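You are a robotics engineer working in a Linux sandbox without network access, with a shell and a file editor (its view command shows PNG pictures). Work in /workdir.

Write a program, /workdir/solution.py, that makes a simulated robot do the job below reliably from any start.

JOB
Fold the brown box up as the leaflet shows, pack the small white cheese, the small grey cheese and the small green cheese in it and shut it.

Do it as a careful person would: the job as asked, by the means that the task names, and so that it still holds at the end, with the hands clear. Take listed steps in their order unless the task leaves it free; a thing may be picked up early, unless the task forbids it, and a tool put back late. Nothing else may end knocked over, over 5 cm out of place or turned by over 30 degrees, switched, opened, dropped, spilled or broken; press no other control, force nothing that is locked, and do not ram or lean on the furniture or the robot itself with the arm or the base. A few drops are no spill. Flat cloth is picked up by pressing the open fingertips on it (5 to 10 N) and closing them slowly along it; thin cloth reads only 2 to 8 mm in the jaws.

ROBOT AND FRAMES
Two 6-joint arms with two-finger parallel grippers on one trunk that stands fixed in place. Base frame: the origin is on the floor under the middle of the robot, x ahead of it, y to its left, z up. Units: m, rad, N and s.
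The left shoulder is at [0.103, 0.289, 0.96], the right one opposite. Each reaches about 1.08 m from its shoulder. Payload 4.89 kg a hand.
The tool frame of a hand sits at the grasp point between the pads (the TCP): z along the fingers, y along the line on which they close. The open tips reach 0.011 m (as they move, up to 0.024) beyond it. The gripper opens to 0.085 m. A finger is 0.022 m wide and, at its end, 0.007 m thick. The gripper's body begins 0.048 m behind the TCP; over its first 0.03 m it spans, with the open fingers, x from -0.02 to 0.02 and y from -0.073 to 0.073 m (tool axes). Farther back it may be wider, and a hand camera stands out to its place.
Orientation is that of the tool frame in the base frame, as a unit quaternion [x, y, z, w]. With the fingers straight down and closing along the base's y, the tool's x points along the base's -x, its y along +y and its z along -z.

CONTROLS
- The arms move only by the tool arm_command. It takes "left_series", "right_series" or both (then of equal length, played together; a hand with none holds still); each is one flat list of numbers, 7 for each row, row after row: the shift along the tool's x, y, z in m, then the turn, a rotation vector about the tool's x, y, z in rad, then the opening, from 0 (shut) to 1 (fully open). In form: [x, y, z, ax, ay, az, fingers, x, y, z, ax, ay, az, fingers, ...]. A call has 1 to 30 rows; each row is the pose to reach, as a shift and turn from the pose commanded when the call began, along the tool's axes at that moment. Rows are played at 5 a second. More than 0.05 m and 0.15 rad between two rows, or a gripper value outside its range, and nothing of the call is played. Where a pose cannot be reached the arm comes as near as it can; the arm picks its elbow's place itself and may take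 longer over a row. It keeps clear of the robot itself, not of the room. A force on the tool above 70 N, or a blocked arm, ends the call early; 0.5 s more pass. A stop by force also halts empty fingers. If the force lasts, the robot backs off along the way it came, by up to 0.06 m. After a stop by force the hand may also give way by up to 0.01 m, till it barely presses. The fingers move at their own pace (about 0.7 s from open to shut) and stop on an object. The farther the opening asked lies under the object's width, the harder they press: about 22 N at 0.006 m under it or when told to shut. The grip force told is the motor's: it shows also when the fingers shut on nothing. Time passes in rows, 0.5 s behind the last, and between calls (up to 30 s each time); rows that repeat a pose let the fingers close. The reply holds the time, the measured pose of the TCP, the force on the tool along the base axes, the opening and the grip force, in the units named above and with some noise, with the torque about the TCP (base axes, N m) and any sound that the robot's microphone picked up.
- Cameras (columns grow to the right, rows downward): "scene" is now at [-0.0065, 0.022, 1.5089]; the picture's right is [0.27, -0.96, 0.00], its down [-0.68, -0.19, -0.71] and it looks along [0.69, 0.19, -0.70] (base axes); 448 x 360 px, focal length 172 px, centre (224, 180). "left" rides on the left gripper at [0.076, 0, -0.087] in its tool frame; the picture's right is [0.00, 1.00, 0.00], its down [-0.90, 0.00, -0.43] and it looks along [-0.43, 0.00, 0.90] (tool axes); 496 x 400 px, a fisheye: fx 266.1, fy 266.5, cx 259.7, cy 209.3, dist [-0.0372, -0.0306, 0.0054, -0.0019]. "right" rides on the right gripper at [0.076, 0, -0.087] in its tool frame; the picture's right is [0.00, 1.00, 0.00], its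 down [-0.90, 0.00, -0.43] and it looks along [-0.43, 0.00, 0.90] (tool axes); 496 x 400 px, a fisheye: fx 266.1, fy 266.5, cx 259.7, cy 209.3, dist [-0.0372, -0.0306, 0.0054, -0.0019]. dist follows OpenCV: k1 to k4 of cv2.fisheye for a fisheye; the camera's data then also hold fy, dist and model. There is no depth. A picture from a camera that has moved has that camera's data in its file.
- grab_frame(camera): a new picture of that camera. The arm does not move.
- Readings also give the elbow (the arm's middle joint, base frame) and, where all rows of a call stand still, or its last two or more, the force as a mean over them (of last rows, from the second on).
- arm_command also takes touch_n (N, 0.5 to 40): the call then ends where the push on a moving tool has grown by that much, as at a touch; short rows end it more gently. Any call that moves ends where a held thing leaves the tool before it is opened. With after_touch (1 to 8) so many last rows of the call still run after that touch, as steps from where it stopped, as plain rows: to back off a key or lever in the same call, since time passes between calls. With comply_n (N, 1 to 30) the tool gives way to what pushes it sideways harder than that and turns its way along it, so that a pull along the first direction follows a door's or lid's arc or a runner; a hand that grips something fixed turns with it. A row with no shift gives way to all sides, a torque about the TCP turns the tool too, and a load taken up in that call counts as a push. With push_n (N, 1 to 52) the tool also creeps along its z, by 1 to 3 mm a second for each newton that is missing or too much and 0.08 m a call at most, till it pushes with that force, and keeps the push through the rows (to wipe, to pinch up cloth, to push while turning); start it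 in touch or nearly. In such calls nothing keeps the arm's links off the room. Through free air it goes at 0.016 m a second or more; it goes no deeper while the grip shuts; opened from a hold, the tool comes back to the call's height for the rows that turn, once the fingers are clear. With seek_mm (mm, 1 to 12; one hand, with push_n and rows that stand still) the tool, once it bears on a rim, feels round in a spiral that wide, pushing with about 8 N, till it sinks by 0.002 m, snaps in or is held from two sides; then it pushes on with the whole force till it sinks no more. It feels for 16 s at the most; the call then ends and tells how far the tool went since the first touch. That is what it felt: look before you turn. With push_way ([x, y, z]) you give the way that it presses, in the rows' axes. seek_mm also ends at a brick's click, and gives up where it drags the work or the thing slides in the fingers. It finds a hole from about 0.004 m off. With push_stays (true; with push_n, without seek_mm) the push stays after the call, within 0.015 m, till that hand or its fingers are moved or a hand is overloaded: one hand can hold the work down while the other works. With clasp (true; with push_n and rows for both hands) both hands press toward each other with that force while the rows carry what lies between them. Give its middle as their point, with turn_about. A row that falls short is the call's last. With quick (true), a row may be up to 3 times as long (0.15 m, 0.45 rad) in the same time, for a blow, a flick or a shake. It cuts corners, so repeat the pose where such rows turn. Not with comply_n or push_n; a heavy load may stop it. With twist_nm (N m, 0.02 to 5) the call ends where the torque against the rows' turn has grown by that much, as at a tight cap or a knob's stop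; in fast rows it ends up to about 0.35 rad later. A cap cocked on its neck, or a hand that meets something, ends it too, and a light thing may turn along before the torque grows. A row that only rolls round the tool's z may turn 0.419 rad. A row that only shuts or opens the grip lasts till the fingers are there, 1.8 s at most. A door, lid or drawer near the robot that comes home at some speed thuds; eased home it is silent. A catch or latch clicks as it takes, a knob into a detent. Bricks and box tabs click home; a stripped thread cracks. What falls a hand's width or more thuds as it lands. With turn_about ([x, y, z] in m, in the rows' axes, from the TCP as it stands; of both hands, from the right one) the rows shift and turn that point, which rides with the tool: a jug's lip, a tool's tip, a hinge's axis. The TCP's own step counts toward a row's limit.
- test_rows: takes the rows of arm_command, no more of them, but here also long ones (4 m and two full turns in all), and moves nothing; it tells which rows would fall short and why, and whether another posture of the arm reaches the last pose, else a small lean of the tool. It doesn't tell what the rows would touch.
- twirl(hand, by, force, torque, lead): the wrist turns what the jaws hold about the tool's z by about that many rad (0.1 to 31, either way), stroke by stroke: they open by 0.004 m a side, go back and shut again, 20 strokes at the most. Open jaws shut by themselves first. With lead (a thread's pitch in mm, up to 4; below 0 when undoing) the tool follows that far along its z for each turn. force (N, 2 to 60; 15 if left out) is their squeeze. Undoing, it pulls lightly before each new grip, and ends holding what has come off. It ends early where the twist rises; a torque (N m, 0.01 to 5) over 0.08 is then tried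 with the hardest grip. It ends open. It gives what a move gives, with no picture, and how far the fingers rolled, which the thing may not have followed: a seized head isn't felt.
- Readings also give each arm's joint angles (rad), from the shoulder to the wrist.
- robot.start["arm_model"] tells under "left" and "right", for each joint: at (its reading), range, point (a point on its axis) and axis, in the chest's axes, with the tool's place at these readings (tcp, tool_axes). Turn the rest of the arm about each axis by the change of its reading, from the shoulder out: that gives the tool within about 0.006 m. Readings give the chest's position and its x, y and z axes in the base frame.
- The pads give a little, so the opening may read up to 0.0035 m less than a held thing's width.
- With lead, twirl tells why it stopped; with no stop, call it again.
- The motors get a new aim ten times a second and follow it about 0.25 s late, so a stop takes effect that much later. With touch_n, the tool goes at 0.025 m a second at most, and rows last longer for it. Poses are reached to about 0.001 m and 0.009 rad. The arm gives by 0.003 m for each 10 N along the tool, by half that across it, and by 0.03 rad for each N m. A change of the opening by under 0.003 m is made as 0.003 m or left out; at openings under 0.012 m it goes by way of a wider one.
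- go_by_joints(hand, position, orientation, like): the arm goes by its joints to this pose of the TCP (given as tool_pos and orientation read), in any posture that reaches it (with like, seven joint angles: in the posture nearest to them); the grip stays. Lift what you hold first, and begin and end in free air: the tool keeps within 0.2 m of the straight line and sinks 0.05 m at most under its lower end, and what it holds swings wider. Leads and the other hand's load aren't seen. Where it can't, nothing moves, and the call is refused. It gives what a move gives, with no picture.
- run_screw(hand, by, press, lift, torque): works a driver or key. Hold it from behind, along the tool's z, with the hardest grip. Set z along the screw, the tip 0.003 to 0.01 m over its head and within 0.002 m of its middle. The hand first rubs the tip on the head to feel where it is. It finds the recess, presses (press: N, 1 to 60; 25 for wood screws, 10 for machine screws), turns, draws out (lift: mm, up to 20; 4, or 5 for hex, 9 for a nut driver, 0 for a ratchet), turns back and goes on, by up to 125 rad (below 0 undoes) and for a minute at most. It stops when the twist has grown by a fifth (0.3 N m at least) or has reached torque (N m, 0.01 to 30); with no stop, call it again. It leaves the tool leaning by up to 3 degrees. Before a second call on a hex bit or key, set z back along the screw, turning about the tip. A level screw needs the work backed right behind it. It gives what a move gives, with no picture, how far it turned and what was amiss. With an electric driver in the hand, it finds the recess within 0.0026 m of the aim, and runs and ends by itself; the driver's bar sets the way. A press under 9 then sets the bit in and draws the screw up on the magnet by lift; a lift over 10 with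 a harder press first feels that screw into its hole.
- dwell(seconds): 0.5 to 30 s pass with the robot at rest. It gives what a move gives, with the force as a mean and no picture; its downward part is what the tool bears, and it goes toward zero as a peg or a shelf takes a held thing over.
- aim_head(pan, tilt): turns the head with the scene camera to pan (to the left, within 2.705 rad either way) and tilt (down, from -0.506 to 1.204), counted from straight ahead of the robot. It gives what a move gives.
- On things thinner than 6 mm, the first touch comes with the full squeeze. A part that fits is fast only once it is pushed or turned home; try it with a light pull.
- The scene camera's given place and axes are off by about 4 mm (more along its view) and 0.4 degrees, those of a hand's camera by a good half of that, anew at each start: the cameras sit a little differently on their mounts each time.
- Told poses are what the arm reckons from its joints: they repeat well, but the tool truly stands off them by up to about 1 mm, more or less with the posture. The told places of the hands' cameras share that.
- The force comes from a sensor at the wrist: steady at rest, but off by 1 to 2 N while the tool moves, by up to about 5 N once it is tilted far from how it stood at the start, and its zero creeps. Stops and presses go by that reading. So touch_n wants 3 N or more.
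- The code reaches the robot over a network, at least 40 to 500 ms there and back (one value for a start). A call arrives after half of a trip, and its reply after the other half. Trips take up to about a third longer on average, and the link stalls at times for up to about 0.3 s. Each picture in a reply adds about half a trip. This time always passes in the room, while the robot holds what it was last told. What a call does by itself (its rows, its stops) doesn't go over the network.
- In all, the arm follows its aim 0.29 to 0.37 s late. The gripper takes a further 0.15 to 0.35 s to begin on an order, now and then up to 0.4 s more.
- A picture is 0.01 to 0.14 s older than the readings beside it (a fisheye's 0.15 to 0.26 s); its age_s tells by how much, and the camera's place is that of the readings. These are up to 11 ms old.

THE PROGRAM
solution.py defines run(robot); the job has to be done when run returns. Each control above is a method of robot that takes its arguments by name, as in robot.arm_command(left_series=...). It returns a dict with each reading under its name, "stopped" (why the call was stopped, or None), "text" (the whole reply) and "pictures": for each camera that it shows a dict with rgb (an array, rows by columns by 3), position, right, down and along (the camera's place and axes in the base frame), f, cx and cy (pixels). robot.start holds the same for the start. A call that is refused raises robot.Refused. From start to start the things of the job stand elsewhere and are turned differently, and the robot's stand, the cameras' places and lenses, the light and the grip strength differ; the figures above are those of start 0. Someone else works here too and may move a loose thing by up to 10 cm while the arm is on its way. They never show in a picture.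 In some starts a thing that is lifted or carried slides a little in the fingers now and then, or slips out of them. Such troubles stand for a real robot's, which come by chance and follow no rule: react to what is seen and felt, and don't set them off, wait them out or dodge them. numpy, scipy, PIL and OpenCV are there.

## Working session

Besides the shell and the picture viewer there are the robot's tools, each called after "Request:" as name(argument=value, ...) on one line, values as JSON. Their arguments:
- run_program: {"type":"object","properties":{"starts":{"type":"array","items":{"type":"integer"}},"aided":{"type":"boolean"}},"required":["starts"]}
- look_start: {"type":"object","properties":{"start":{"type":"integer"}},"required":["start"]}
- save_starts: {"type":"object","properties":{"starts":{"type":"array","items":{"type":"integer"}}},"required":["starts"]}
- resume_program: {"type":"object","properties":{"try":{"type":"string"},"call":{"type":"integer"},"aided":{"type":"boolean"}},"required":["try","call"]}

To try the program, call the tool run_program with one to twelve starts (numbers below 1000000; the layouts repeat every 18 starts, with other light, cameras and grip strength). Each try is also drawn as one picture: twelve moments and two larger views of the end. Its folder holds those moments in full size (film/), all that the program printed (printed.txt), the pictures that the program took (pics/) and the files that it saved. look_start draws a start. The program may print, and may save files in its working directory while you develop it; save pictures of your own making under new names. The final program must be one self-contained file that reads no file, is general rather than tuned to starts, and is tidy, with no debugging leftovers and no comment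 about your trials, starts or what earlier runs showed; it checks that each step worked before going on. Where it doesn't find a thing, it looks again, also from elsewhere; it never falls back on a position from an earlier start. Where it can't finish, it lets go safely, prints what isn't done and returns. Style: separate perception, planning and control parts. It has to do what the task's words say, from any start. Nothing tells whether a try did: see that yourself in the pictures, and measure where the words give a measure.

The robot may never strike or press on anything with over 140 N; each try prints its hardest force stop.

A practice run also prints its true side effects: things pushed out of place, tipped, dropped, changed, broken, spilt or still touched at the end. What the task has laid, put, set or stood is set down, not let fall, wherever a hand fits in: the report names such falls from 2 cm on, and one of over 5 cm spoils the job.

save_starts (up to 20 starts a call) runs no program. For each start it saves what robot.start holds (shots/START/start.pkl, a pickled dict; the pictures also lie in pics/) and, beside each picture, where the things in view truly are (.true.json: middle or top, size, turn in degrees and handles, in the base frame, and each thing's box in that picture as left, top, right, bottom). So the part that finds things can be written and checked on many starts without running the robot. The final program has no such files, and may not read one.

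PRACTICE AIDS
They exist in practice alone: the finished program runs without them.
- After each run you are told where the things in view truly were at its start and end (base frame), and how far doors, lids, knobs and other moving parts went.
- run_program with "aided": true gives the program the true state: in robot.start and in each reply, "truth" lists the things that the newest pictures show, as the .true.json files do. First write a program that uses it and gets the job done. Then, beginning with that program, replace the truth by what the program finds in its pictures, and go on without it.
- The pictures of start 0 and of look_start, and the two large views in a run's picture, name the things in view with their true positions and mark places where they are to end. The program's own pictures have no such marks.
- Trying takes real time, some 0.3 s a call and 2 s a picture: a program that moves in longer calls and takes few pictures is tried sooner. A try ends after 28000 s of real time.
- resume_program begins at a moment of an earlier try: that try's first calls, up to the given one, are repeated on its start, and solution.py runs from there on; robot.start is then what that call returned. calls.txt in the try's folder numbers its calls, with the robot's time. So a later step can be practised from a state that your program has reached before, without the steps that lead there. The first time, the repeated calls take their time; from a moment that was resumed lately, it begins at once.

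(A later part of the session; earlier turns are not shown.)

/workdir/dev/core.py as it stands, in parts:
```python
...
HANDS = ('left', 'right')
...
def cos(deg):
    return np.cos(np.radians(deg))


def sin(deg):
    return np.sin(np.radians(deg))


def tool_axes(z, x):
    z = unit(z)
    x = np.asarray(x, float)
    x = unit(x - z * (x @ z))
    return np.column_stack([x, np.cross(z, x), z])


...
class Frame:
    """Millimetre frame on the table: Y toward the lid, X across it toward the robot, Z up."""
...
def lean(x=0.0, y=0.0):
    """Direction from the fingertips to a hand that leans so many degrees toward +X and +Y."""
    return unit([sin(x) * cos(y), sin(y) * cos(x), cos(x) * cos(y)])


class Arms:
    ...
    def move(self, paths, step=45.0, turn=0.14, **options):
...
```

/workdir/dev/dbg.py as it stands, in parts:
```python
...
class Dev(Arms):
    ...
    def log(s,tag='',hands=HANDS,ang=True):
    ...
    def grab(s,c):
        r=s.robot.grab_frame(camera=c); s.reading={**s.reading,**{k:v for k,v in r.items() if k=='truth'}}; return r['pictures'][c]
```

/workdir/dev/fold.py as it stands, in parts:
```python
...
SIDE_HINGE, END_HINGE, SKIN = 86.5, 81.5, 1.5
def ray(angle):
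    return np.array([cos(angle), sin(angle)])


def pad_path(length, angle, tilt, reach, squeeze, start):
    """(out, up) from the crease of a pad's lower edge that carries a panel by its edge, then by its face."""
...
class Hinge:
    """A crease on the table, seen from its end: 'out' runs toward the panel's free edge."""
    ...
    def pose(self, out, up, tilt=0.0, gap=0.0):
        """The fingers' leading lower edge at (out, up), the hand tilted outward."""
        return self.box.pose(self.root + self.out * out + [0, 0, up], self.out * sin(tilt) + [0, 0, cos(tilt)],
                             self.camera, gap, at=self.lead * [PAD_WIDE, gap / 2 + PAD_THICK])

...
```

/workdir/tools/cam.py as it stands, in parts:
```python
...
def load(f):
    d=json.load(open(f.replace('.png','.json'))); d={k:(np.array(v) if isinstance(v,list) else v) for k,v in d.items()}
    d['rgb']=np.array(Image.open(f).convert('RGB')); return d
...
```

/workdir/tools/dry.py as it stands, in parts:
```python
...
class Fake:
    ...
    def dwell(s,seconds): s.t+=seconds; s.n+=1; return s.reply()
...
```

```bash
cd /workdir; ls runs; ls runs/020_start14 runs/020_start14/pics; cat runs/020_start14/printed.txt; cat runs/019_start14/calls.txt | tail -30; python3 -c "
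import json
d=json.load(open('shots/14/pics/000_scene.true.json')) if __import__('os').path.exists('shots/14/pics/000_scene.true.json') else None
import glob
print(glob.glob('shots/14/pics/*'))
for f in glob.glob('shots/14/pics/*scene*.true.json'):
    for t in json.load(open(f))['things']: print(t)
"
```

```text
002_start2
003_start2
004_start1
005_start1
006_start1
007_start1
008_start14
009_start14
010_start14
011_start14
012_start14
013_start14
014_start14
015_start14
016_start14
017_start14
018_start14
019_start14
020_start14
runs/020_start14:
calls.txt
film
film.png
printed.txt
solution.py
118.3 start |L(2.1 -112.5 63.7) e(0.0 0.0 0.0) F(-1.0 -3.5 0.9) g0 | Rs=73 Ls=74 Rfe=84 Lfe=83 fw=39 wt=14 iw=74 B(0 1 1) 0,0
119.6 45 92 |L(0.4 -100.0 69.8) e(0.3 1.0 1.0) F(0.5 -2.4 1.5) g0 | Rs=73 Ls=74 Rfe=84 Lfe=83 fw=48 wt=13 iw=72 B(0 1 1) 0,0
120.8 55 95 |L(0.6 -87.8 68.8) e(0.5 0.2 0.4) F(-1.3 -2.1 2.2) g0 | Rs=73 Ls=74 Rfe=84 Lfe=83 fw=56 wt=13 iw=76 B(0 1 1) 0,0
122.1 62 100 |L(0.3 -78.2 66.6) e(0.3 0.4 1.7) F(-1.2 -2.2 2.8) g0 | Rs=73 Ls=74 Rfe=84 Lfe=83 fw=63 wt=13 iw=80 B(0 1 1) 0,0
123.4 66 108 |L(0.4 -71.3 63.8) e(0.3 1.8 4.8) F(2.2 -1.3 8.0) g0 | Rs=73 Ls=74 Rfe=90 Lfe=89 fw=68 wt=13 iw=83 B(0 1 1) 0,0
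124.5 68 116 |L(0.4 -67.2 62.1) e(0.4 2.7 8.8) F(3.6 1.2 16.6) g0 | Rs=74 Ls=74 Rfe=95 Lfe=95 fw=72 wt=13 iw=83 B(0 1 1) 0,0
125.5 70 124 |L(0.3 -63.4 61.0) e(0.3 4.4 13.6) F(5.3 3.5 24.1) g0 | Rs=74 Ls=75 Rfe=101 Lfe=100 fw=76 wt=13 iw=83 B(0 1 1) 0,0
126.6 72 132 |L(0.3 -60.6 59.9) e(0.4 6.0 18.4) F(6.2 7.2 33.0) g0 | Rs=75 Ls=76 Rfe=105 Lfe=104 fw=78 wt=13 iw=84 B(0 1 1) 0,0
127.7 75 140 |L(0.3 -57.8 58.3) e(0.4 8.2 22.9) F(7.6 9.8 39.5) g0 | Rs=77 Ls=77 Rfe=109 Lfe=108 fw=81 wt=13 iw=85 B(0 1 1) 0,0
35 65.9 s arm_command
36 70.6 s dwell
37 72.7 s arm_command
38 73.9 s arm_command
39 76.4 s arm_command
40 77.8 s arm_command
41 79.9 s arm_command
42 82.0 s arm_command
43 84.2 s arm_command
44 86.1 s arm_command
45 89.8 s dwell
46 91.5 s arm_command
47 93.8 s arm_command
48 97.0 s arm_command
49 98.9 s arm_command
50 102.6 s dwell
51 104.3 s arm_command
52 106.2 s arm_command
53 107.7 s arm_command
54 108.9 s arm_command
55 110.5 s arm_command
56 112.3 s arm_command
57 113.6 s arm_command
58 115.3 s arm_command
59 116.6 s arm_command
60 118.3 s arm_command
61 119.8 s arm_command
62 121.2 s arm_command
63 122.3 s arm_command
64 122.5 s grab_frame
['shots/14/pics/000_scene.png', 'shots/14/pics/000_left.json', 'shots/14/pics/000_left.png', 'shots/14/pics/000_scene.json', 'shots/14/pics/000_scene.true.json', 'shots/14/pics/000_right.true.json', 'shots/14/pics/000_right.png', 'shots/14/pics/000_left.true.json', 'shots/14/pics/000_right.json']
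{'name': 'brown box', 'centre': [0.775, -0.041, 0.741], 'size': [0.173, 0.163, 0.003], 'yaw': -177.0, 'tilt': 0, 'foot_top_z': [0.74, 0.743], 'box': [219, 162, 253, 186]}
{'name': 'small white cheese', 'centre': [0.955, 0.268, 0.749], 'size': [0.054, 0.054, 0.018], 'yaw': -139.0, 'tilt': 0, 'foot_top_z': [0.74, 0.758], 'box': [175, 146, 185, 154]}
{'name': 'brown box inside', 'top': [0.775, -0.043, 0.743], 'size': [0.146, 0.126], 'yaw': -177.0}
{'name': 'small grey cheese', 'centre': [0.643, 0.237, 0.749], 'size': [0.054, 0.054, 0.018], 'yaw': -159.0, 'tilt': 0, 'foot_top_z': [0.74, 0.758], 'box': [169, 186, 182, 197]}
{'name': 'small green cheese', 'centre': [0.941, 0.164, 0.749], 'size': [0.054, 0.054, 0.018], 'yaw': 173.0, 'tilt': 0, 'foot_top_z': [0.74, 0.758], 'box': [193, 147, 203, 155]}
{'name': 'brown box right lid wing', 'centre': [0.684, -0.256, 0.741], 'handles': [[0.67, -0.268, 0.741]], 'moves': 'turns', 'axis': [-0.05, 1.0, 0.0], 'pivot': [0.702, -0.252, 0.741], 'now': 0.0, 'shut_open': [90.0, 0.0], 'box': [264, 184, 293, 191]}
{'name': 'brown box lid', 'centre': [0.784, -0.248, 0.741], 'moves': 'turns', 'axis': [-1.0, -0.05, 0.0], 'pivot': [0.781, -0.172, 0.741], 'now': 0.0, 'shut_open': [90.0, 0.0], 'box': [258, 162, 294, 185]}
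{'name': 'brown box right back ear', 'centre': [0.669, -0.152, 0.741], 'handles': [[0.674, -0.172, 0.741]], 'moves': 'turns', 'axis': [-1.0, -0.05, 0.0], 'pivot': [0.667, -0.124, 0.741], 'now': 0.0, 'shut_open': [90.0, 0.0], 'box': [252, 186, 265, 193]}
{'name': 'brown box back wall', 'centre': [0.78, -0.147, 0.741], 'moves': 'turns', 'axis': [-1.0, -0.05, 0.0], 'pivot': [0.779, -0.123, 0.741], 'now': -0.0, 'shut_open': [90.0, 0.0], 'box': [249, 162, 263, 186]}
{'name': 'brown box lid flap', 'centre': [0.789, -0.344, 0.741], 'handles': [[0.789, -0.357, 0.741]], 'moves': 'turns', 'axis': [-1.0, -0.05, 0.0], 'pivot': [0.788, -0.324, 0.741], 'now': 0.0, 'shut_open': [90.0, 0.0], 'box': [287, 163, 301, 184]}
{'name': 'brown box left lid wing', 'centre': [0.885, -0.247, 0.741], 'handles': [[0.9, -0.257, 0.741]], 'moves': 'turns', 'axis': [0.05, -1.0, 0.0], 'pivot': [0.866, -0.244, 0.741], 'now': 0.0, 'shut_open': [90.0, 0.0], 'box': [259, 157, 285, 162]}
{'name': 'brown box right side', 'centre': [0.664, -0.046, 0.741], 'moves': 'turns', 'axis': [-0.05, 1.0, 0.0], 'pivot': [0.688, -0.045, 0.741], 'now': 0.0, 'shut_open': [90.0, 0.0], 'box': [219, 186, 253, 194]}
{'name': 'brown box left back ear', 'centre': [0.891, -0.142, 0.741], 'handles': [[0.882, -0.163, 0.741]], 'moves': 'turns', 'axis': [-1.0, -0.05, 0.0], 'pivot': [0.89, -0.114, 0.741], 'now': 0.0, 'shut_open': [90.0, 0.0], 'box': [247, 156, 259, 162]}
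{'name': 'brown box left side', 'centre': [0.886, -0.036, 0.741], 'moves': 'turns', 'axis': [0.05, -1.0, 0.0], 'pivot': [0.861, -0.037, 0.741], 'now': 0.0, 'shut_open': [90.0, 0.0], 'box': [219, 156, 248, 162]}
{'name': 'brown box right front ear', 'centre': [0.659, 0.061, 0.741], 'handles': [[0.662, 0.084, 0.741]], 'moves': 'turns', 'axis': [1.0, 0.05, 0.0], 'pivot': [0.66, 0.032, 0.741], 'now': -0.0, 'shut_open': [90.0, 0.0], 'box': [207, 187, 220, 194]}
{'name': 'brown box front wall', 'centre': [0.77, 0.065, 0.741], 'moves': 'turns', 'axis': [1.0, 0.05, 0.0], 'pivot': [0.771, 0.04, 0.741], 'now': -0.0, 'shut_open': [90.0, 0.0], 'box': [208, 162, 219, 187]}ls: cannot access 'runs/020_start14/pics': No such file or directory
```

View /workdir/runs/020_start14/film.png

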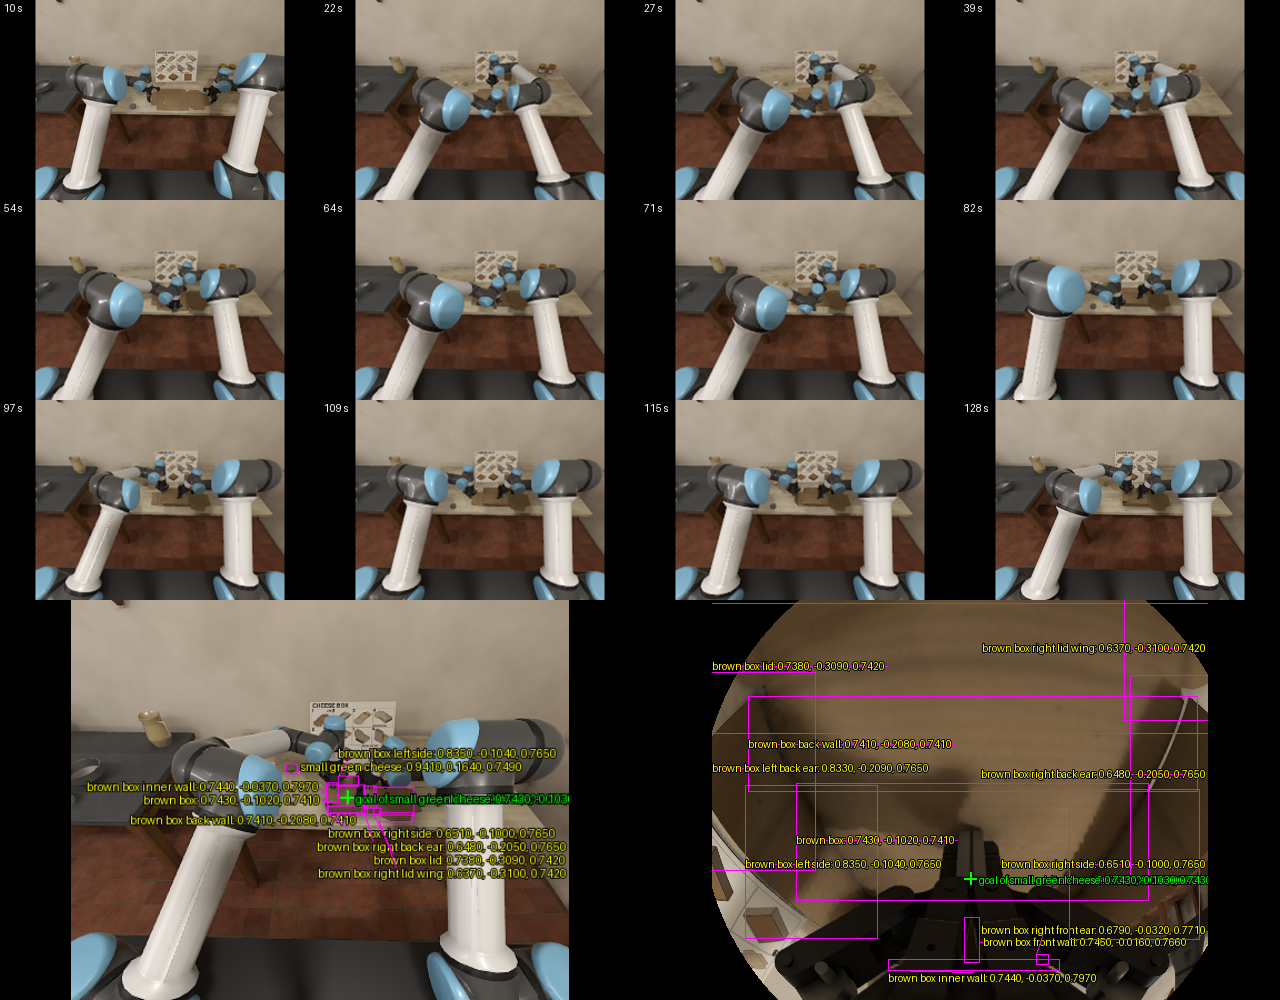

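```bash
cd /workdir; ls runs/020_start14/film runs/002_start2/pics runs/003_start2/pics view; cat runs/019_start14/printed.txt | tail -32; python3 -c "
import json
for t in json.load(open('shots/14/pics/000_scene.true.json'))['things'][19:]: print(t)
"
```

```text
runs/002_start2/pics:
000_left.json
000_left.png
000_right.json
000_right.png
000_scene.json
000_scene.png
017_right.json
017_right.png

runs/003_start2/pics:
000_left.json
000_left.png
000_right.json
000_right.png
000_scene.json
000_scene.png
002_right.json
002_right.png
004_right.json
004_right.png
007_right.json
007_right.png
009_right.json
009_right.png
011_right.json
011_right.png
013_right.json
013_right.png
016_right.json
016_right.png
018_right.json
018_right.png
020_right.json
020_right.png
022_right.json
022_right.png
025_right.json
025_right.png
027_right.json
027_right.png
029_right.json
029_right.png
031_right.json
031_right.png
034_right.json
034_right.png
036_right.json
036_right.png
039_right.json
039_right.png
041_right.json
041_right.png

runs/020_start14/film:
00_10s.png
01_22s.png
02_27s.png
03_39s.png
04_54s.png
05_64s.png
06_71s.png
07_82s.png
08_97s.png
09_109s.png
10_115s.png
11_128s.png

view:
a.png
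b.png
m0.png
m1.png
20.3 holding |L(58.7 -0.2 7.8) e(1.0 -0.4 -1.1) F(-1.3 1.2 36.0) g0 |  B(-0 -0 1) 0,0
25.9 edge True True floor 0.2 out 49.4 |R(-146.9 -0.7 1.9) e(0.0 0.0 0.0) F(-0.3 -0.3 0.4) g0 |  B(1 1 1) -1,0
27.4 nudged |R(-140.2 1.4 20.2) e(-5.2 1.4 1.8) F(-16.6 0.1 1.7) g0 | Ls=24 B(2 1 1) -1,0
28.7 down |R(-151.6 0.6 -0.0) e(0.3 0.7 -1.2) F(0.6 -0.6 1.0) g0 | Ls=6 B(3 1 1) -1,0
31.0 to 70 |R(-117.1 0.7 33.7) e(-1.1 0.7 0.0) F(-5.6 -0.2 2.4) g0 | Ls=65 B(3 1 1) -1,0
32.4 to 100 |R(-94.1 0.2 33.1) e(-0.7 0.2 -0.1) F(-4.3 -0.1 2.1) g0 | Ls=94 B(3 1 1) -1,0
34.1 to 141.0 |R(-74.1 -0.0 23.2) e(-0.8 -0.0 2.3) F(-2.7 0.3 7.2) g0 | Ls=135 B(3 1 1) -1,0
41.6 released |R(-126.1 0.0 86.8) e(-0.6 0.2 -1.7) F(-0.3 0.2 -0.1) g0 | Ls=78 B(2 1 1) -1,0
51.2 holding |R(-58.5 0.2 4.5) e(0.2 0.1 -1.1) F(-0.3 -2.9 36.0) g0 | Ls=73 B(0 1 1) 0,0
57.6 edge True True floor -0.1 out 49.1 |L(146.6 0.5 0.1) e(0.0 0.0 0.0) F(3.0 -0.4 1.5) g0 | Ls=73 B(0 1 1) 0,0
59.1 nudged |L(141.5 0.2 17.2) e(6.9 0.4 -0.9) F(20.0 -1.1 1.3) g0 | Rs=20 Ls=73 B(-2 1 1) 0,0
60.4 down |L(150.8 -0.5 1.0) e(-0.7 -0.4 0.1) F(0.1 0.0 -0.1) g0 | Rs=4 Ls=73 B(-2 1 1) 0,0
62.7 to 70 |L(115.5 -0.1 31.4) e(1.6 0.1 0.1) F(5.5 -0.8 1.5) g0 | Rs=65 Ls=73 B(-2 1 1) 0,0
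64.2 to 100 |L(94.1 -0.0 32.0) e(1.7 0.2 1.1) F(5.9 -1.1 2.9) g0 | Rs=94 Ls=73 B(-2 1 1) 0,0
65.9 to 141.0 |L(72.8 0.4 20.7) e(0.9 0.6 3.2) F(5.5 -1.2 5.4) g0 | Rs=134 Ls=73 B(-2 1 1) 0,0
72.7 released |L(125.0 -0.4 85.4) e(0.6 -0.3 0.0) F(1.0 -0.4 1.5) g0 | Rs=78 Ls=73 B(-2 1 1) 0,0
79.9 holding |R(0.3 40.1 6.5) e(0.3 0.3 -0.8) F(3.7 -3.0 36.6) g0 | Rs=77 Ls=73 B(-0 0 1) 0,0
84.2 ear 90 |L(52.3 -88.3 19.4) e(0.3 -0.7 1.0) F(0.5 -1.5 0.6) g0 | Rs=85 Ls=73 Rfe=95 B(0 0 1) 0,0
86.1 ear 150 |L(58.5 -55.0 18.0) e(0.6 -0.7 0.8) F(-0.3 -0.9 0.5) g0 | Rs=76 Ls=73 Rfe=147 B(0 0 1) 0,0
91.5 ear off |L(51.1 -77.1 79.3) e(0.9 0.3 0.6) F(-0.0 0.1 0.3) g0 | Rs=73 Ls=73 Rfe=84 B(0 0 1) 0,0
97.0 ear 90 |L(-52.1 -88.4 18.8) e(0.1 -0.9 0.4) F(0.2 -0.3 0.7) g0 | Rs=73 Ls=84 Rfe=84 Lfe=95 B(0 0 1) 0,0
98.9 ear 150 |L(-57.9 -54.7 17.9) e(0.2 -0.5 0.7) F(0.4 -0.7 0.8) g0 | Rs=73 Ls=77 Rfe=84 Lfe=146 B(0 0 1) 0,0
104.3 ear off |L(-49.9 -77.8 79.3) e(0.5 -0.4 0.6) F(-0.1 0.5 0.6) g0 | Rs=73 Ls=74 Rfe=84 Lfe=83 B(0 0 1) 0,0
110.5 edge True True floor -0.1 out 48.4 |L(-0.4 -189.9 0.1) e(0.0 0.0 0.0) F(1.3 -0.9 1.3) g0 | Rs=73 Ls=74 Rfe=84 Lfe=83 B(0 0 1) 0,0
112.3 nudged |L(-0.1 -167.8 38.9) e(0.0 -3.9 4.2) F(0.8 -11.2 9.1) g0 | Rs=73 Ls=74 Rfe=84 Lfe=83 wt=14 iw=40 B(0 1 1) 0,0
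113.6 down |L(0.8 -194.4 1.1) e(0.9 0.4 0.2) F(-0.3 0.2 -0.2) g0 | Rs=73 Ls=74 Rfe=84 Lfe=83 wt=2 iw=16 B(0 1 1) 0,0
115.3 roll 60 |L(0.1 -166.6 32.7) e(0.2 -1.7 0.9) F(-1.6 -4.6 2.3) g0 | Rs=73 Ls=74 Rfe=84 Lfe=83 wt=15 iw=52 B(-1 2 1) 0,0
116.6 roll 90 |L(0.7 -143.1 42.5) e(0.8 -0.8 1.1) F(0.4 -3.2 1.4) g0 | Rs=73 Ls=74 Rfe=84 Lfe=83 fw=8 wt=15 iw=74 B(-1 2 1) 0,0
118.3 wall 32 |L(0.8 -110.4 63.7) e(0.9 -0.9 0.4) F(-1.0 -3.5 0.9) g0 | Rs=73 Ls=74 Rfe=84 Lfe=83 fw=39 wt=14 iw=74 B(-1 2 1) 0,0
119.8 wall 60 |L(1.1 -76.5 66.6) e(1.2 -0.3 2.4) F(-1.0 -1.9 3.0) g0 | Rs=73 Ls=74 Rfe=84 Lfe=83 fw=67 wt=14 iw=75 B(-1 2 1) 0,0
121.2 wall 84 |L(1.0 -50.0 58.7) e(1.2 1.5 6.6) F(0.3 1.0 9.7) g0 | Rs=77 Ls=77 Rfe=113 Lfe=112 fw=92 wt=12 iw=75 B(-1 2 1) 0,0
122.3 wall 90 |L(1.2 -46.6 56.7) e(1.3 0.0 9.1) F(4.6 -5.3 15.9) g0 | Rs=79 Ls=79 Rfe=118 Lfe=117 fw=95 wt=14 iw=74 B(-1 2 1) 0,0
```

```bash
cd /workdir; for r in 009 010 011 012 013 015 016 017 018; do echo "== $r"; grep -E "[RL]s=1[2-9][0-9]|released|rest|wait" runs/${r}_start14/printed.txt | cut -c1-210 | head -14; done
```

```text
== 009
== 010
55.6 to 135 |R (34.9 -0.0 57.2) e(0.6 -0.0 1.2) F(3.7 2.2 3.2) g85.3 | Rs=132 box=[0.78, -0.043, 0.741],-177.0,0 
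60.8 to 150 |R (33.0 -0.0 50.9) e(3.8 -0.0 1.2) F(9.9 2.7 6.3) g86.4 | Rs=140 Rfe=-12 Rbe=-12 box=[0.78, -0.043, 0.741],-177.0,0 
68.3 wait |R (58.1 0.2 64.7) e(0.0 0.2 0.0) F(1.0 1.3 0.6) g85.3 | Rs=88 Rbe=-1 box=[0.78, -0.043, 0.741],-177.0,0 
74.1 wait |R (58.1 0.2 64.7) e(0.0 0.2 0.0) F(1.0 1.4 0.3) g85.3 | Rs=88 Rbe=-1 box=[0.78, -0.043, 0.741],-177.0,0 
79.8 wait |R (58.1 0.2 64.7) e(0.0 0.2 0.0) F(1.0 1.1 0.6) g85.3 | Rs=88 Rbe=-1 box=[0.78, -0.043, 0.741],-177.0,0 
== 011
== 012
== 013
24.8 released |L(132.6 -0.3 87.2) e(0.5 -0.3 -0.1) F(0.3 -0.2 0.3) g85 |R(-117.0 13.4 133.1) e(15.9 13.5 42.9) F(0.3 0.3 -0.2) g85 |  B(-5 0 2) -1,0
== 015
32.7 released |R(-72.3 178.4 81.1) e(0.0 0.0 0.0) F(0.6 0.3 0.2) g0 |  B(-0 -0 1) 0,0
53.0 released |L(24.8 -128.7 115.7) e(0.0 0.0 0.0) F(-0.8 0.4 0.2) g0 |  B(-0 -0 1) 0,0
== 016
42.4 released |R(-121.5 0.3 88.0) e(-0.1 0.5 -1.4) F(0.2 0.0 0.1) g0 | Ls=7 B(-0 1 1) 0,0
70.6 released |L(122.2 0.2 88.3) e(1.0 0.3 0.1) F(0.5 0.4 0.4) g0 | Ls=7 B(-3 -1 1) 0,0
== 017
37.5 to 140.0 |R(-68.9 0.3 25.1) e(-1.1 0.4 2.9) F(-1.6 0.3 4.9) g0 | Ls=134 B(2 -0 1) -1,0
39.3 released |R(-121.7 0.0 89.2) e(-0.2 0.2 -0.2) F(0.2 0.3 0.1) g0 | Ls=68 B(2 -0 1) -1,0
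62.8 to 140.0 |L(68.6 -0.6 24.2) e(1.6 -0.6 3.4) F(4.7 -0.2 6.8) g0 | Rs=135 Ls=68 B(-1 0 1) 0,0
64.7 released |L(122.0 -0.6 88.1) e(0.9 -0.6 -0.1) F(0.6 0.2 1.3) g0 | Rs=69 Ls=68 B(-1 0 1) 0,0
== 018
37.5 start |R(-68.8 0.5 24.9) e(0.0 0.0 0.0) F(-1.6 0.3 4.9) g0 | Ls=134 B(2 -1 1) -1,0
46.2 held 8 |R(-68.9 0.4 24.8) e(-0.1 -0.1 -0.1) F(-2.1 0.7 4.5) g0 | Ls=134 B(2 -1 1) -1,0
83.2 held 30 |R(-68.5 0.5 24.1) e(0.4 -0.0 -0.8) F(-4.8 -0.3 2.7) g0 | Ls=135 Lfe=-2 Lbe=-2 B(2 -1 1) -1,0
90.6 deeper |R(-66.4 0.1 21.6) e(-1.4 -0.3 3.8) F(-8.1 -1.1 10.4) g0 | Ls=140 Lfe=-10 Lbe=-10 B(2 -1 1) -1,0
99.1 deeper |R(-65.9 0.3 20.2) e(-2.8 -0.1 8.4) F(-8.2 0.5 18.2) g0 | Ls=143 Lfe=-14 Lbe=-14 B(2 -1 1) -1,0
```

```bash
cd /workdir; cat runs/018_start14/printed.txt | cut -c1-200; cat runs/010_start14/printed.txt | cut -c1-200 | tail -22; tail -5 runs/018_start14/solution.py; cat runs/019_start14/calls.txt | head -36 | tr '\n' ';'
```

```text
37.5 start |R(-68.8 0.5 24.9) e(0.0 0.0 0.0) F(-1.6 0.3 4.9) g0 | Ls=134 B(2 -1 1) -1,0
46.2 held 8 |R(-68.9 0.4 24.8) e(-0.1 -0.1 -0.1) F(-2.1 0.7 4.5) g0 | Ls=134 B(2 -1 1) -1,0
47.5 back |R(-111.7 0.4 36.5) e(2.0 -0.1 -3.4) F(0.4 0.4 -0.2) g0 | Ls=79 B(2 -1 1) -1,0
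51.2 3s |R(-111.9 0.3 36.6) e(1.8 -0.1 -3.3) F(0.4 0.2 -0.2) g0 | Ls=79 B(2 -1 1) -1,0
83.2 held 30 |R(-68.5 0.5 24.1) e(0.4 -0.0 -0.8) F(-4.8 -0.3 2.7) g0 | Ls=135 Lfe=-2 Lbe=-2 B(2 -1 1) -1,0
84.5 back |R(-111.9 -0.2 36.4) e(1.8 -0.7 -3.5) F(1.1 0.2 -0.1) g0 | Ls=80 B(2 -1 1) -1,0
88.2 3s |R(-112.4 -0.0 37.0) e(1.3 -0.5 -2.9) F(0.5 0.2 0.0) g0 | Ls=80 B(2 -1 1) -1,0
90.6 deeper |R(-66.4 0.1 21.6) e(-1.4 -0.3 3.8) F(-8.1 -1.1 10.4) g0 | Ls=140 Lfe=-10 Lbe=-10 B(2 -1 1) -1,0
93.0 back |R(-111.9 -0.0 36.9) e(1.8 -0.5 -3.0) F(0.3 -0.1 0.1) g0 | Ls=82 B(2 -1 1) -1,0
96.7 3s |R(-112.1 -0.2 36.6) e(1.6 -0.6 -3.3) F(0.4 0.1 -0.1) g0 | Ls=82 B(2 -1 1) -1,0
99.1 deeper |R(-65.9 0.3 20.2) e(-2.8 -0.1 8.4) F(-8.2 0.5 18.2) g0 | Ls=143 Lfe=-14 Lbe=-14 B(2 -1 1) -1,0
101.5 back |R(-112.0 -0.0 36.7) e(1.7 -0.5 -3.2) F(0.4 -0.1 0.3) g0 | Ls=83 Lfe=-6 Lbe=-6 B(2 -1 1) -1,0
105.2 3s |R(-112.1 0.2 36.8) e(1.6 -0.3 -3.1) F(0.8 -0.0 0.0) g0 | Ls=83 Lfe=-6 Lbe=-6 B(2 -1 1) -1,0
31.7 under |R (90.8 0.1 36.3) e(0.8 0.1 -0.8) F(2.0 0.6 0.0) g85.3 | Rs=21 box=[0.78, -0.042, 0.741],-177.0,0 
33.0 45 |R (81.4 0.3 52.7) e(0.5 0.3 -1.2) F(2.9 0.5 -3.4) g85.3 | Rs=42 box=[0.78, -0.042, 0.742],-177.0,0 
35.5 to 60 |R (75.6 0.5 58.2) e(1.3 0.5 -1.3) F(4.7 1.0 -3.2) g85.3 | Rs=54 box=[0.78, -0.042, 0.742],-177.0,0 
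36.9 back |R (86.0 -0.0 47.4) e(0.1 -0.0 0.5) F(0.7 1.4 -0.5) g85.3 | Rs=35 box=[0.78, -0.042, 0.741],-177.0,0 
40.0 to 90 |R (59.1 0.1 64.6) e(1.0 0.0 0.0) F(4.9 -0.4 -0.4) g85.3 | Rs=86 box=[0.78, -0.042, 0.741],-177.0,0 
41.9 back |R (85.9 0.5 47.2) e(0.0 0.5 0.3) F(0.0 1.0 0.4) g85.3 | Rs=44 box=[0.78, -0.042, 0.741],-177.0,0 
45.2 to 105 |R (50.9 0.3 64.1) e(1.4 0.3 0.3) F(5.1 1.1 -0.6) g85.3 | Rs=100 box=[0.78, -0.042, 0.741],-177.0,0 
47.1 back |R (80.9 -0.2 54.2) e(-0.1 -0.2 0.3) F(0.1 0.9 0.2) g85.3 | Rs=52 box=[0.78, -0.042, 0.741],-177.0,0 
50.4 to 120 |R (42.4 0.3 61.4) e(1.0 0.3 0.5) F(4.7 1.9 2.0) g85.3 | Rs=116 box=[0.78, -0.042, 0.741],-177.0,0 
52.3 back |R (74.0 -0.3 59.3) e(-0.4 -0.3 -0.2) F(0.0 0.9 0.2) g85.3 | Rs=62 box=[0.78, -0.042, 0.741],-177.0,0 
55.6 to 135 |R (34.9 -0.0 57.2) e(0.6 -0.0 1.2) F(3.7 2.2 3.2) g85.3 | Rs=132 box=[0.78, -0.043, 0.741],-177.0,0 
57.5 back |R (66.8 0.1 62.9) e(0.2 0.1 -0.2) F(0.3 1.8 -0.1) g85.3 | Rs=73 box=[0.78, -0.043, 0.741],-177.0,0 
60.8 to 150 |R (33.0 -0.0 50.9) e(3.8 -0.0 1.2) F(9.9 2.7 6.3) g86.4 | Rs=140 Rfe=-12 Rbe=-12 box=[0.78, -0.043, 0.741],-177.0,0 
62.6 back |R (58.0 0.3 64.7) e(-0.1 0.3 0.0) F(1.1 1.1 0.2) g85.3 | Rs=88 Rbe=-1 box=[0.78, -0.043, 0.741],-177.0,0 
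68.3 wait |R (58.1 0.2 64.7) e(0.0 0.2 0.0) F(1.0 1.3 0.6) g85.3 | Rs=88 Rbe=-1 box=[0.78, -0.043, 0.741],-177.0,0 
74.1 wait |R (58.1 0.2 64.7) e(0.0 0.2 0.0) F(1.0 1.4 0.3) g85.3 | Rs=88 Rbe=-1 box=[0.78, -0.043, 0.741],-177.0,0 
79.8 wait |R (58.1 0.2 64.7) e(0.0 0.2 0.0) F(1.0 1.1 0.6) g85.3 | Rs=88 Rbe=-1 box=[0.78, -0.043, 0.741],-177.0,0 
    a.dwell(8); a.log('held 8',['right']); back()
    a.move({'right':p}); a.dwell(30); a.log('held 30',['right']); back()
    a.move({'right':p}); a.move({'right':a.shifted('right',(-4,0,-7))}); a.log('deeper',['right']); a.move({'right':p}); back()
    a.move({'right':p}); a.move({'right':a.shifted('right',(-6,0,-13))}); a.log('deeper',['right']); a.move({'right':p}); back()
    a.grab('left')
1 3.6 s arm_command;2 5.1 s arm_command;3 6.5 s arm_command;4 8.0 s arm_command;5 10.3 s arm_command;6 11.8 s arm_command;7 15.4 s arm_command;8 16.9 s arm_command;9 18.2 s arm_command;10 20.3 s arm_command;11 21.8 s arm_command;12 23.3 s arm_command;13 24.6 s arm_command;14 25.9 s arm_command;15 27.4 s arm_command;16 28.7 s arm_command;17 31.0 s arm_command;18 32.4 s arm_command;19 34.1 s arm_command;20 38.8 s dwell;21 41.6 s arm_command;22 42.9 s arm_command;23 46.3 s arm_command;24 47.8 s arm_command;25 49.1 s arm_command;26 51.2 s arm_command;27 53.6 s arm_command;28 55.2 s arm_command;29 56.2 s arm_command;30 57.6 s arm_command;31 59.1 s arm_command;32 60.4 s arm_command;33 62.7 s arm_command;34 64.2 s arm_command;35 65.9 s arm_command;36 70.6 s dwell;
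```

```bash
cd /workdir; cat > dev/e4.py <<'EOF'
def run(robot):
    a=Dev(robot); a.box=box=Frame(0.7435,-0.1015,np.radians(-91))
    t=a.reading['clock']
    for h in HANDS: a.aim[h]=(*a.aim[h][:2],0)
    if t<50:
        for k in range(4):
            a.dwell(3); a.log('wait',['right'])
        return
    hand='left'
    hinge = Hinge(box, (0, -END_HINGE+1), (0, -1))
    def P(roll,reach,down=0,wt=14):
        p=np.array([0,SKIN])+49.5*ray(0)+7*ray(wt)+reach*ray(roll)+SKIN*ray(roll-90)
        return hinge.pose(p[0],p[1]-down)
    a.log('start',[hand])
    for rolls in ((15, 30, 45, 60), (75, 90)):
        a.move({hand: [P(r, 47 - np.interp(r, [30, 90], [5, 2]),10) for r in rolls]}); a.log(f'roll {rolls[-1]}', [hand])
    for rolls in ((100,110),(120,130),(140,150),(160,),(170,),(177,)):
        a.move({hand: [P(r, 35,0) for r in rolls]}); a.log(f'roll {rolls[-1]}', [hand])
    a.grab('left')
    a.dwell(3); a.log('held',[hand])
    a.move({hand:[P(150,40),P(130,45),P(110,60),P(90,70)]}); a.log('off',[hand])
    a.grab('left')
EOF
./mk dev/fold.py dev/e4.py
```

```text
(no output)
```

Request:
resume_program(try="019_start14", call=21, aided=true)

```text
start 14: the program ran to its end; ended at 57 s after 4 calls; force stops 0; side effects: cheese box is still touched; picture: runs/021_start14/film.png
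truly, at the start (base frame, m): brown box middle [0.775, -0.041, 0.741], turned -177.0 degrees; small white cheese middle [0.955, 0.268, 0.749], turned -139.0 degrees; brown box inside top [0.775, -0.043, 0.743], turned -177.0 degrees; small grey cheese middle [0.643, 0.237, 0.749], turned -159.0 degrees; small green cheese middle [0.941, 0.164, 0.749], turned 173.0 degrees; brown box right lid wing middle [0.684, -0.256, 0.741], turned to 0.0 degrees (shut 90.0, open 0.0); brown box lid middle [0.784, -0.248, 0.741], turned to 0.0 degrees (shut 90.0, open 0.0); brown box right back ear middle [0.669, -0.152, 0.741], turned to 0.0 degrees (shut 90.0, open 0.0); brown box back wall middle [0.78, -0.147, 0.741], turned to -0.0 degrees (shut 90.0, open 0.0); brown box lid flap middle [0.789, -0.344, 0.741], turned to 0.0 degrees (shut 90.0, open 0.0); brown box left lid wing middle [0.885, -0.247, 0.741], turned to 0.0 degrees (shut 90.0, open 0.0); brown box right side middle [0.664, -0.046, 0.741], turned to 0.0 degrees (shut 90.0, open 0.0); brown box left back ear middle [0.891, -0.142, 0.741], turned to 0.0 degrees (shut 90.0, open 0.0); brown box left side middle [0.886, -0.036, 0.741], turned to 0.0 degrees (shut 90.0, open 0.0); brown box right front ear middle [0.659, 0.061, 0.741], turned to -0.0 degrees (shut 90.0, open 0.0); brown box front wall middle [0.77, 0.065, 0.741], turned to -0.0 degrees (shut 90.0, open 0.0)
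truly, at the end (base frame, m): brown box middle [0.743, -0.099, 0.741], turned 179.0 degrees; small white cheese middle [0.955, 0.268, 0.749], turned -139.0 degrees; brown box inside top [0.743, -0.101, 0.743], turned 179.0 degrees; small grey cheese middle [0.643, 0.237, 0.749], turned -159.0 degrees; small green cheese middle [0.941, 0.164, 0.749], turned 173.0 degrees; brown box right side middle [0.631, -0.097, 0.741], turned to 0.2 degrees (shut 90.0, open 0.0); brown box left side middle [0.834, -0.101, 0.766], turned to 78.0 degrees (shut 90.0, open 0.0); brown box right back ear middle [0.63, -0.203, 0.742], turned to 0.1 degrees (shut 90.0, open 0.0); brown box right front ear middle [0.633, 0.01, 0.742], turned to 0.0 degrees (shut 90.0, open 0.0); brown box back wall middle [0.741, -0.205, 0.741], turned to 0.1 degrees (shut 90.0, open 0.0); brown box front wall middle [0.744, 0.007, 0.742], turned to 0.1 degrees (shut 90.0, open 0.0); brown box left front ear middle [0.837, 0.007, 0.765], turned to -1.2 degrees (shut 90.0, open 0.0); brown box left back ear middle [0.833, -0.206, 0.765], turned to -1.2 degrees (shut 90.0, open 0.0); brown box wall top middle [0.745, 0.035, 0.742], turned to -0.0 degrees (shut 90.0, open 0.0); brown box inner wall middle [0.745, 0.063, 0.742], turned to -0.0 degrees (shut 90.0, open 0.0); box leaflet middle [1.086, -0.142, 0.873], turned -88.0 degrees
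truly, parts that move: brown box right lid wing turns from 90 (shut) to 0 (open) degrees: 0 at the start, 0 to 0 on the way, 0 at the end; brown box lid turns from 90 (shut) to 0 (open) degrees: 0 at the start, 0 to 0 on the way, 0 at the end; brown box right back ear turns from 90 (shut) to 0 (open) degrees: 0 at the start, 0 to 0.1 on the way, 0.1 at the end; brown box back wall turns from 90 (shut) to 0 (open) degrees: -0 at the start, -0 to 0.1 on the way, 0.1 at the end; brown box lid flap turns from 90 (shut) to 0 (open) degrees: 0 at the start, 0 to 0 on the way, -0 at the end; brown box left lid wing turns from 90 (shut) to 0 (open) degrees: 0 at the start, 0 to 0 on the way, 0 at the end; brown box right side turns from 90 (shut) to 0 (open) degrees: 0 at the start, 0 to 0.2 on the way, 0.2 at the end; brown box left back ear turns from 90 (shut) to 0 (open) degrees: 0 at the start, -2.1 to 0 on the way, -1.2 at the end
45.3 wait |R(-127.2 -5.0 86.7) e(0.0 0.0 0.0) F(0.0 0.0 0.2) g0 | Ls=78 B(1 -2 1) 0,0
49.0 wait |R(-127.2 -5.0 86.7) e(0.0 0.0 0.0) F(-0.1 -0.1 0.3) g0 | Ls=78 B(1 -2 1) 0,0
52.7 wait |R(-127.2 -5.0 86.7) e(0.0 0.0 0.0) F(-0.3 -0.0 0.4) g0 | Ls=78 B(1 -2 1) 0,0
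56.5 wait |R(-127.2 -5.0 86.7) e(0.0 0.0 0.0) F(-0.2 0.1 0.2) g0 | Ls=78 B(1 -2 1) 0,0
```

Request:
resume_program(try="019_start14", call=57, aided=true)

```text
start 14: the program ran to its end; ended at 130 s after 12 calls; force stops 0; side effects: cheese box is still touched; picture: runs/022_start14/film.png
truly, at the start (base frame, m): brown box middle [0.775, -0.041, 0.741], turned -177.0 degrees; small white cheese middle [0.955, 0.268, 0.749], turned -139.0 degrees; brown box inside top [0.775, -0.043, 0.743], turned -177.0 degrees; small grey cheese middle [0.643, 0.237, 0.749], turned -159.0 degrees; small green cheese middle [0.941, 0.164, 0.749], turned 173.0 degrees; brown box right lid wing middle [0.684, -0.256, 0.741], turned to 0.0 degrees (shut 90.0, open 0.0); brown box lid middle [0.784, -0.248, 0.741], turned to 0.0 degrees (shut 90.0, open 0.0); brown box right back ear middle [0.669, -0.152, 0.741], turned to 0.0 degrees (shut 90.0, open 0.0); brown box back wall middle [0.78, -0.147, 0.741], turned to -0.0 degrees (shut 90.0, open 0.0); brown box lid flap middle [0.789, -0.344, 0.741], turned to 0.0 degrees (shut 90.0, open 0.0); brown box left lid wing middle [0.885, -0.247, 0.741], turned to 0.0 degrees (shut 90.0, open 0.0); brown box right side middle [0.664, -0.046, 0.741], turned to 0.0 degrees (shut 90.0, open 0.0); brown box left back ear middle [0.891, -0.142, 0.741], turned to 0.0 degrees (shut 90.0, open 0.0); brown box left side middle [0.886, -0.036, 0.741], turned to 0.0 degrees (shut 90.0, open 0.0); brown box right front ear middle [0.659, 0.061, 0.741], turned to -0.0 degrees (shut 90.0, open 0.0); brown box front wall middle [0.77, 0.065, 0.741], turned to -0.0 degrees (shut 90.0, open 0.0)
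truly, at the end (base frame, m): brown box middle [0.743, -0.102, 0.741], turned 179.0 degrees; small white cheese middle [0.955, 0.268, 0.749], turned -139.0 degrees; brown box inside top [0.743, -0.104, 0.743], turned 179.0 degrees; small grey cheese middle [0.643, 0.237, 0.749], turned -159.0 degrees; small green cheese middle [0.941, 0.164, 0.749], turned 173.0 degrees; brown box back wall middle [0.74, -0.208, 0.742], turned to 0.4 degrees (shut 90.0, open 0.0); brown box inner wall middle [0.747, 0.032, 0.766], turned to 90.3 degrees (shut 90.0, open 0.0); brown box front wall middle [0.746, 0.004, 0.742], turned to 0.1 degrees (shut 90.0, open 0.0); brown box right side middle [0.65, -0.1, 0.765], turned to 73.2 degrees (shut 90.0, open 0.0); brown box left side middle [0.837, -0.105, 0.765], turned to 73.5 degrees (shut 90.0, open 0.0); brown box right back ear middle [0.647, -0.205, 0.765], turned to -0.7 degrees (shut 90.0, open 0.0); brown box left back ear middle [0.834, -0.21, 0.765], turned to -1.2 degrees (shut 90.0, open 0.0); brown box right front ear middle [0.68, -0.019, 0.773], turned to 83.7 degrees (shut 90.0, open 0.0); brown box left front ear middle [0.811, -0.022, 0.773], turned to 83.0 degrees (shut 90.0, open 0.0); brown box lid middle [0.738, -0.309, 0.742], turned to -0.3 degrees (shut 90.0, open 0.0); brown box right lid wing middle [0.637, -0.31, 0.742], turned to 0.0 degrees (shut 90.0, open 0.0)
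truly, parts that move: brown box right lid wing turns from 90 (shut) to 0 (open) degrees: 0 at the start, 0 to 0 on the way, 0 at the end; brown box lid turns from 90 (shut) to 0 (open) degrees: 0 at the start, -0.3 to 0 on the way, -0.3 at the end; brown box right back ear turns from 90 (shut) to 0 (open) degrees: 0 at the start, -0.7 to 0.1 on the way, -0.7 at the end; brown box back wall turns from 90 (shut) to 0 (open) degrees: -0 at the start, -0 to 0.4 on the way, 0.4 at the end; brown box lid flap turns from 90 (shut) to 0 (open) degrees: 0 at the start, 0 to 0 on the way, 0 at the end; brown box left lid wing turns from 90 (shut) to 0 (open) degrees: 0 at the start, 0 to 0 on the way, 0 at the end; brown box right side turns from 90 (shut) to 0 (open) degrees: 0 at the start, 0 to 134.6 on the way, 73.2 at the end; brown box left back ear turns from 90 (shut) to 0 (open) degrees: 0 at the start, -1.3 to 0 on the way, -1.2 at the end
113.6 start |L(2.1 -196.3 1.2) e(0.0 0.0 0.0) F(-0.3 0.2 -0.2) g0 | Rs=73 Ls=74 Rfe=84 Lfe=83 wt=2 iw=16 B(2 -0 1) 0,0
115.3 roll 60 |L(-0.9 -168.7 31.0) e(-1.0 -1.8 0.9) F(-1.0 -4.6 2.4) g0 | Rs=73 Ls=74 Rfe=84 Lfe=83 wt=15 iw=52 B(0 1 1) -1,0
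116.6 roll 90 |L(-0.2 -146.5 38.1) e(-0.3 -1.1 -0.1) F(0.8 -2.8 2.2) g0 | Rs=73 Ls=74 Rfe=84 Lfe=83 fw=4 wt=15 iw=76 B(0 1 1) 0,0
117.9 roll 110 |L(-0.3 -134.3 36.9) e(-0.4 -1.0 0.3) F(-1.3 -3.0 1.5) g0 | Rs=73 Ls=74 Rfe=84 Lfe=83 fw=5 wt=15 iw=92 B(0 1 1) 0,0
119.2 roll 130 |L(-0.4 -123.4 31.1) e(-0.4 -0.9 0.1) F(-0.6 -3.3 1.2) g0 | Rs=73 Ls=74 Rfe=84 Lfe=83 fw=6 wt=15 iw=111 B(0 1 1) 0,0
120.5 roll 150 |L(-0.1 -115.8 22.5) e(-0.2 -1.4 0.5) F(0.3 -3.3 2.2) g0 | Rs=73 Ls=74 Rfe=84 Lfe=83 fw=3 wt=14 iw=132 B(0 1 1) 0,0
121.6 roll 160 |L(-0.3 -112.2 16.6) e(-0.4 -0.7 0.0) F(-0.9 -2.1 2.3) g0 | Rs=73 Ls=74 Rfe=84 Lfe=83 wt=13 iw=143 B(0 1 1) 0,0
122.6 roll 170 |L(-0.3 -110.0 11.6) e(-0.4 -0.3 0.8) F(-1.0 -1.9 2.7) g0 | Rs=73 Ls=74 Rfe=84 Lfe=83 wt=12 iw=154 B(0 1 1) 0,0
123.7 roll 177 |L(-0.2 -108.9 9.1) e(-0.2 0.1 2.6) F(-0.6 -2.8 6.4) g0 | Rs=73 Ls=74 Rfe=84 Lfe=83 wt=16 iw=155 B(0 1 1) 0,0
127.8 held |L(-0.2 -108.8 8.7) e(-0.2 0.2 2.2) F(-0.9 -2.6 6.4) g0 | Rs=73 Ls=74 Rfe=84 Lfe=83 wt=17 iw=155 B(0 1 1) 0,0
129.4 off |L(-0.2 -145.4 73.0) e(-0.3 -0.1 -0.2) F(-0.1 -0.2 -0.3) g0 | Rs=73 Ls=74 Rfe=84 Lfe=83 wt=6 iw=90 B(0 1 1) 0,0
```

```bash
cd /workdir; cat runs/022_start14/calls.txt | tail -4; cat > dev/e4.py <<'EOF'
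def jaws(box, Y, z, tilt, gap):
    """outer (-Y) finger's inner tip edge at (Y,z); leaning toward -Y by tilt"""
    body=lean(0,-tilt)
    A=tool_axes(-body,(1,0,0))
    sgn=-np.sign(A[1,1])
    return box.pose((0,Y,z),body,(1,0,0),gap,at=(0,sgn*gap/2))
def run(robot):
    a=Dev(robot); a.box=box=Frame(0.7435,-0.1015,np.radians(-91))
    for h in HANDS: a.aim[h]=(*a.aim[h][:2],0)
    h='left'
    if not a.reading['text']:
        a.move({'right':box.pose((0,40,3),lean(0,22),(0,1,0)),h:box.pose((0,-145,73))})
    J=lambda out,up,tilt,gap=85: jaws(box,-80.5-out,up,tilt,gap)
    a.move({h:[J(70,80,8),J(70,80,8),J(70,80,8),J(68,1,8)]}); a.log('down',[h])
    L=58
    a.move({h:[J(*((L-6)*ray(t)),8) for t in (0,13,27)]}); a.log('nudge',[h])
    def P(angle):
        t=np.interp(angle,[30,90],[8,20])
        sq=np.interp(angle,[0,25,45,65],[7,6,3,1.5])
        out,up=pad_path(L,angle,t,43,sq,3)
        return J(out,up,t,np.interp(angle,[40,90],[85,70]))
    for angles in ((40,50),(60,70),(80,90)):
        a.move({h:[P(t) for t in angles]}); a.log(f'to {angles[-1]}',[h])
    a.grab('left')
    a.move({h:[J(1,46,25,70),J(1,46,25,45),J(1,46,25,45),J(1,46,25,45)]}); a.log('over',[h])
    for phi in (0,15,30,45,60,75,90):
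        tilt=np.interp(phi,[0,45],[18,0])
        inner=np.array([1.5+41*cos(phi)+SKIN*sin(phi),57.5-41*sin(phi)+SKIN*cos(phi)])
        gap=max(10,(inner[0]+1.5)/cos(tilt))
        a.move({h:[J(1.5,inner[1]-gap*sin(tilt),tilt,gap)]*2}); a.log(f'phi {phi} gap {gap:.0f}',[h])
    a.grab('left')
EOF
./mk dev/fold.py dev/e4.py; python3 tools/dry.py 14 1
```

```text
66 123.9 s grab_frame
67 127.8 s dwell
68 129.4 s arm_command
69 129.6 s grab_frame
calls 16 time 21 worst [ 0.1 44.2 61.2]
```

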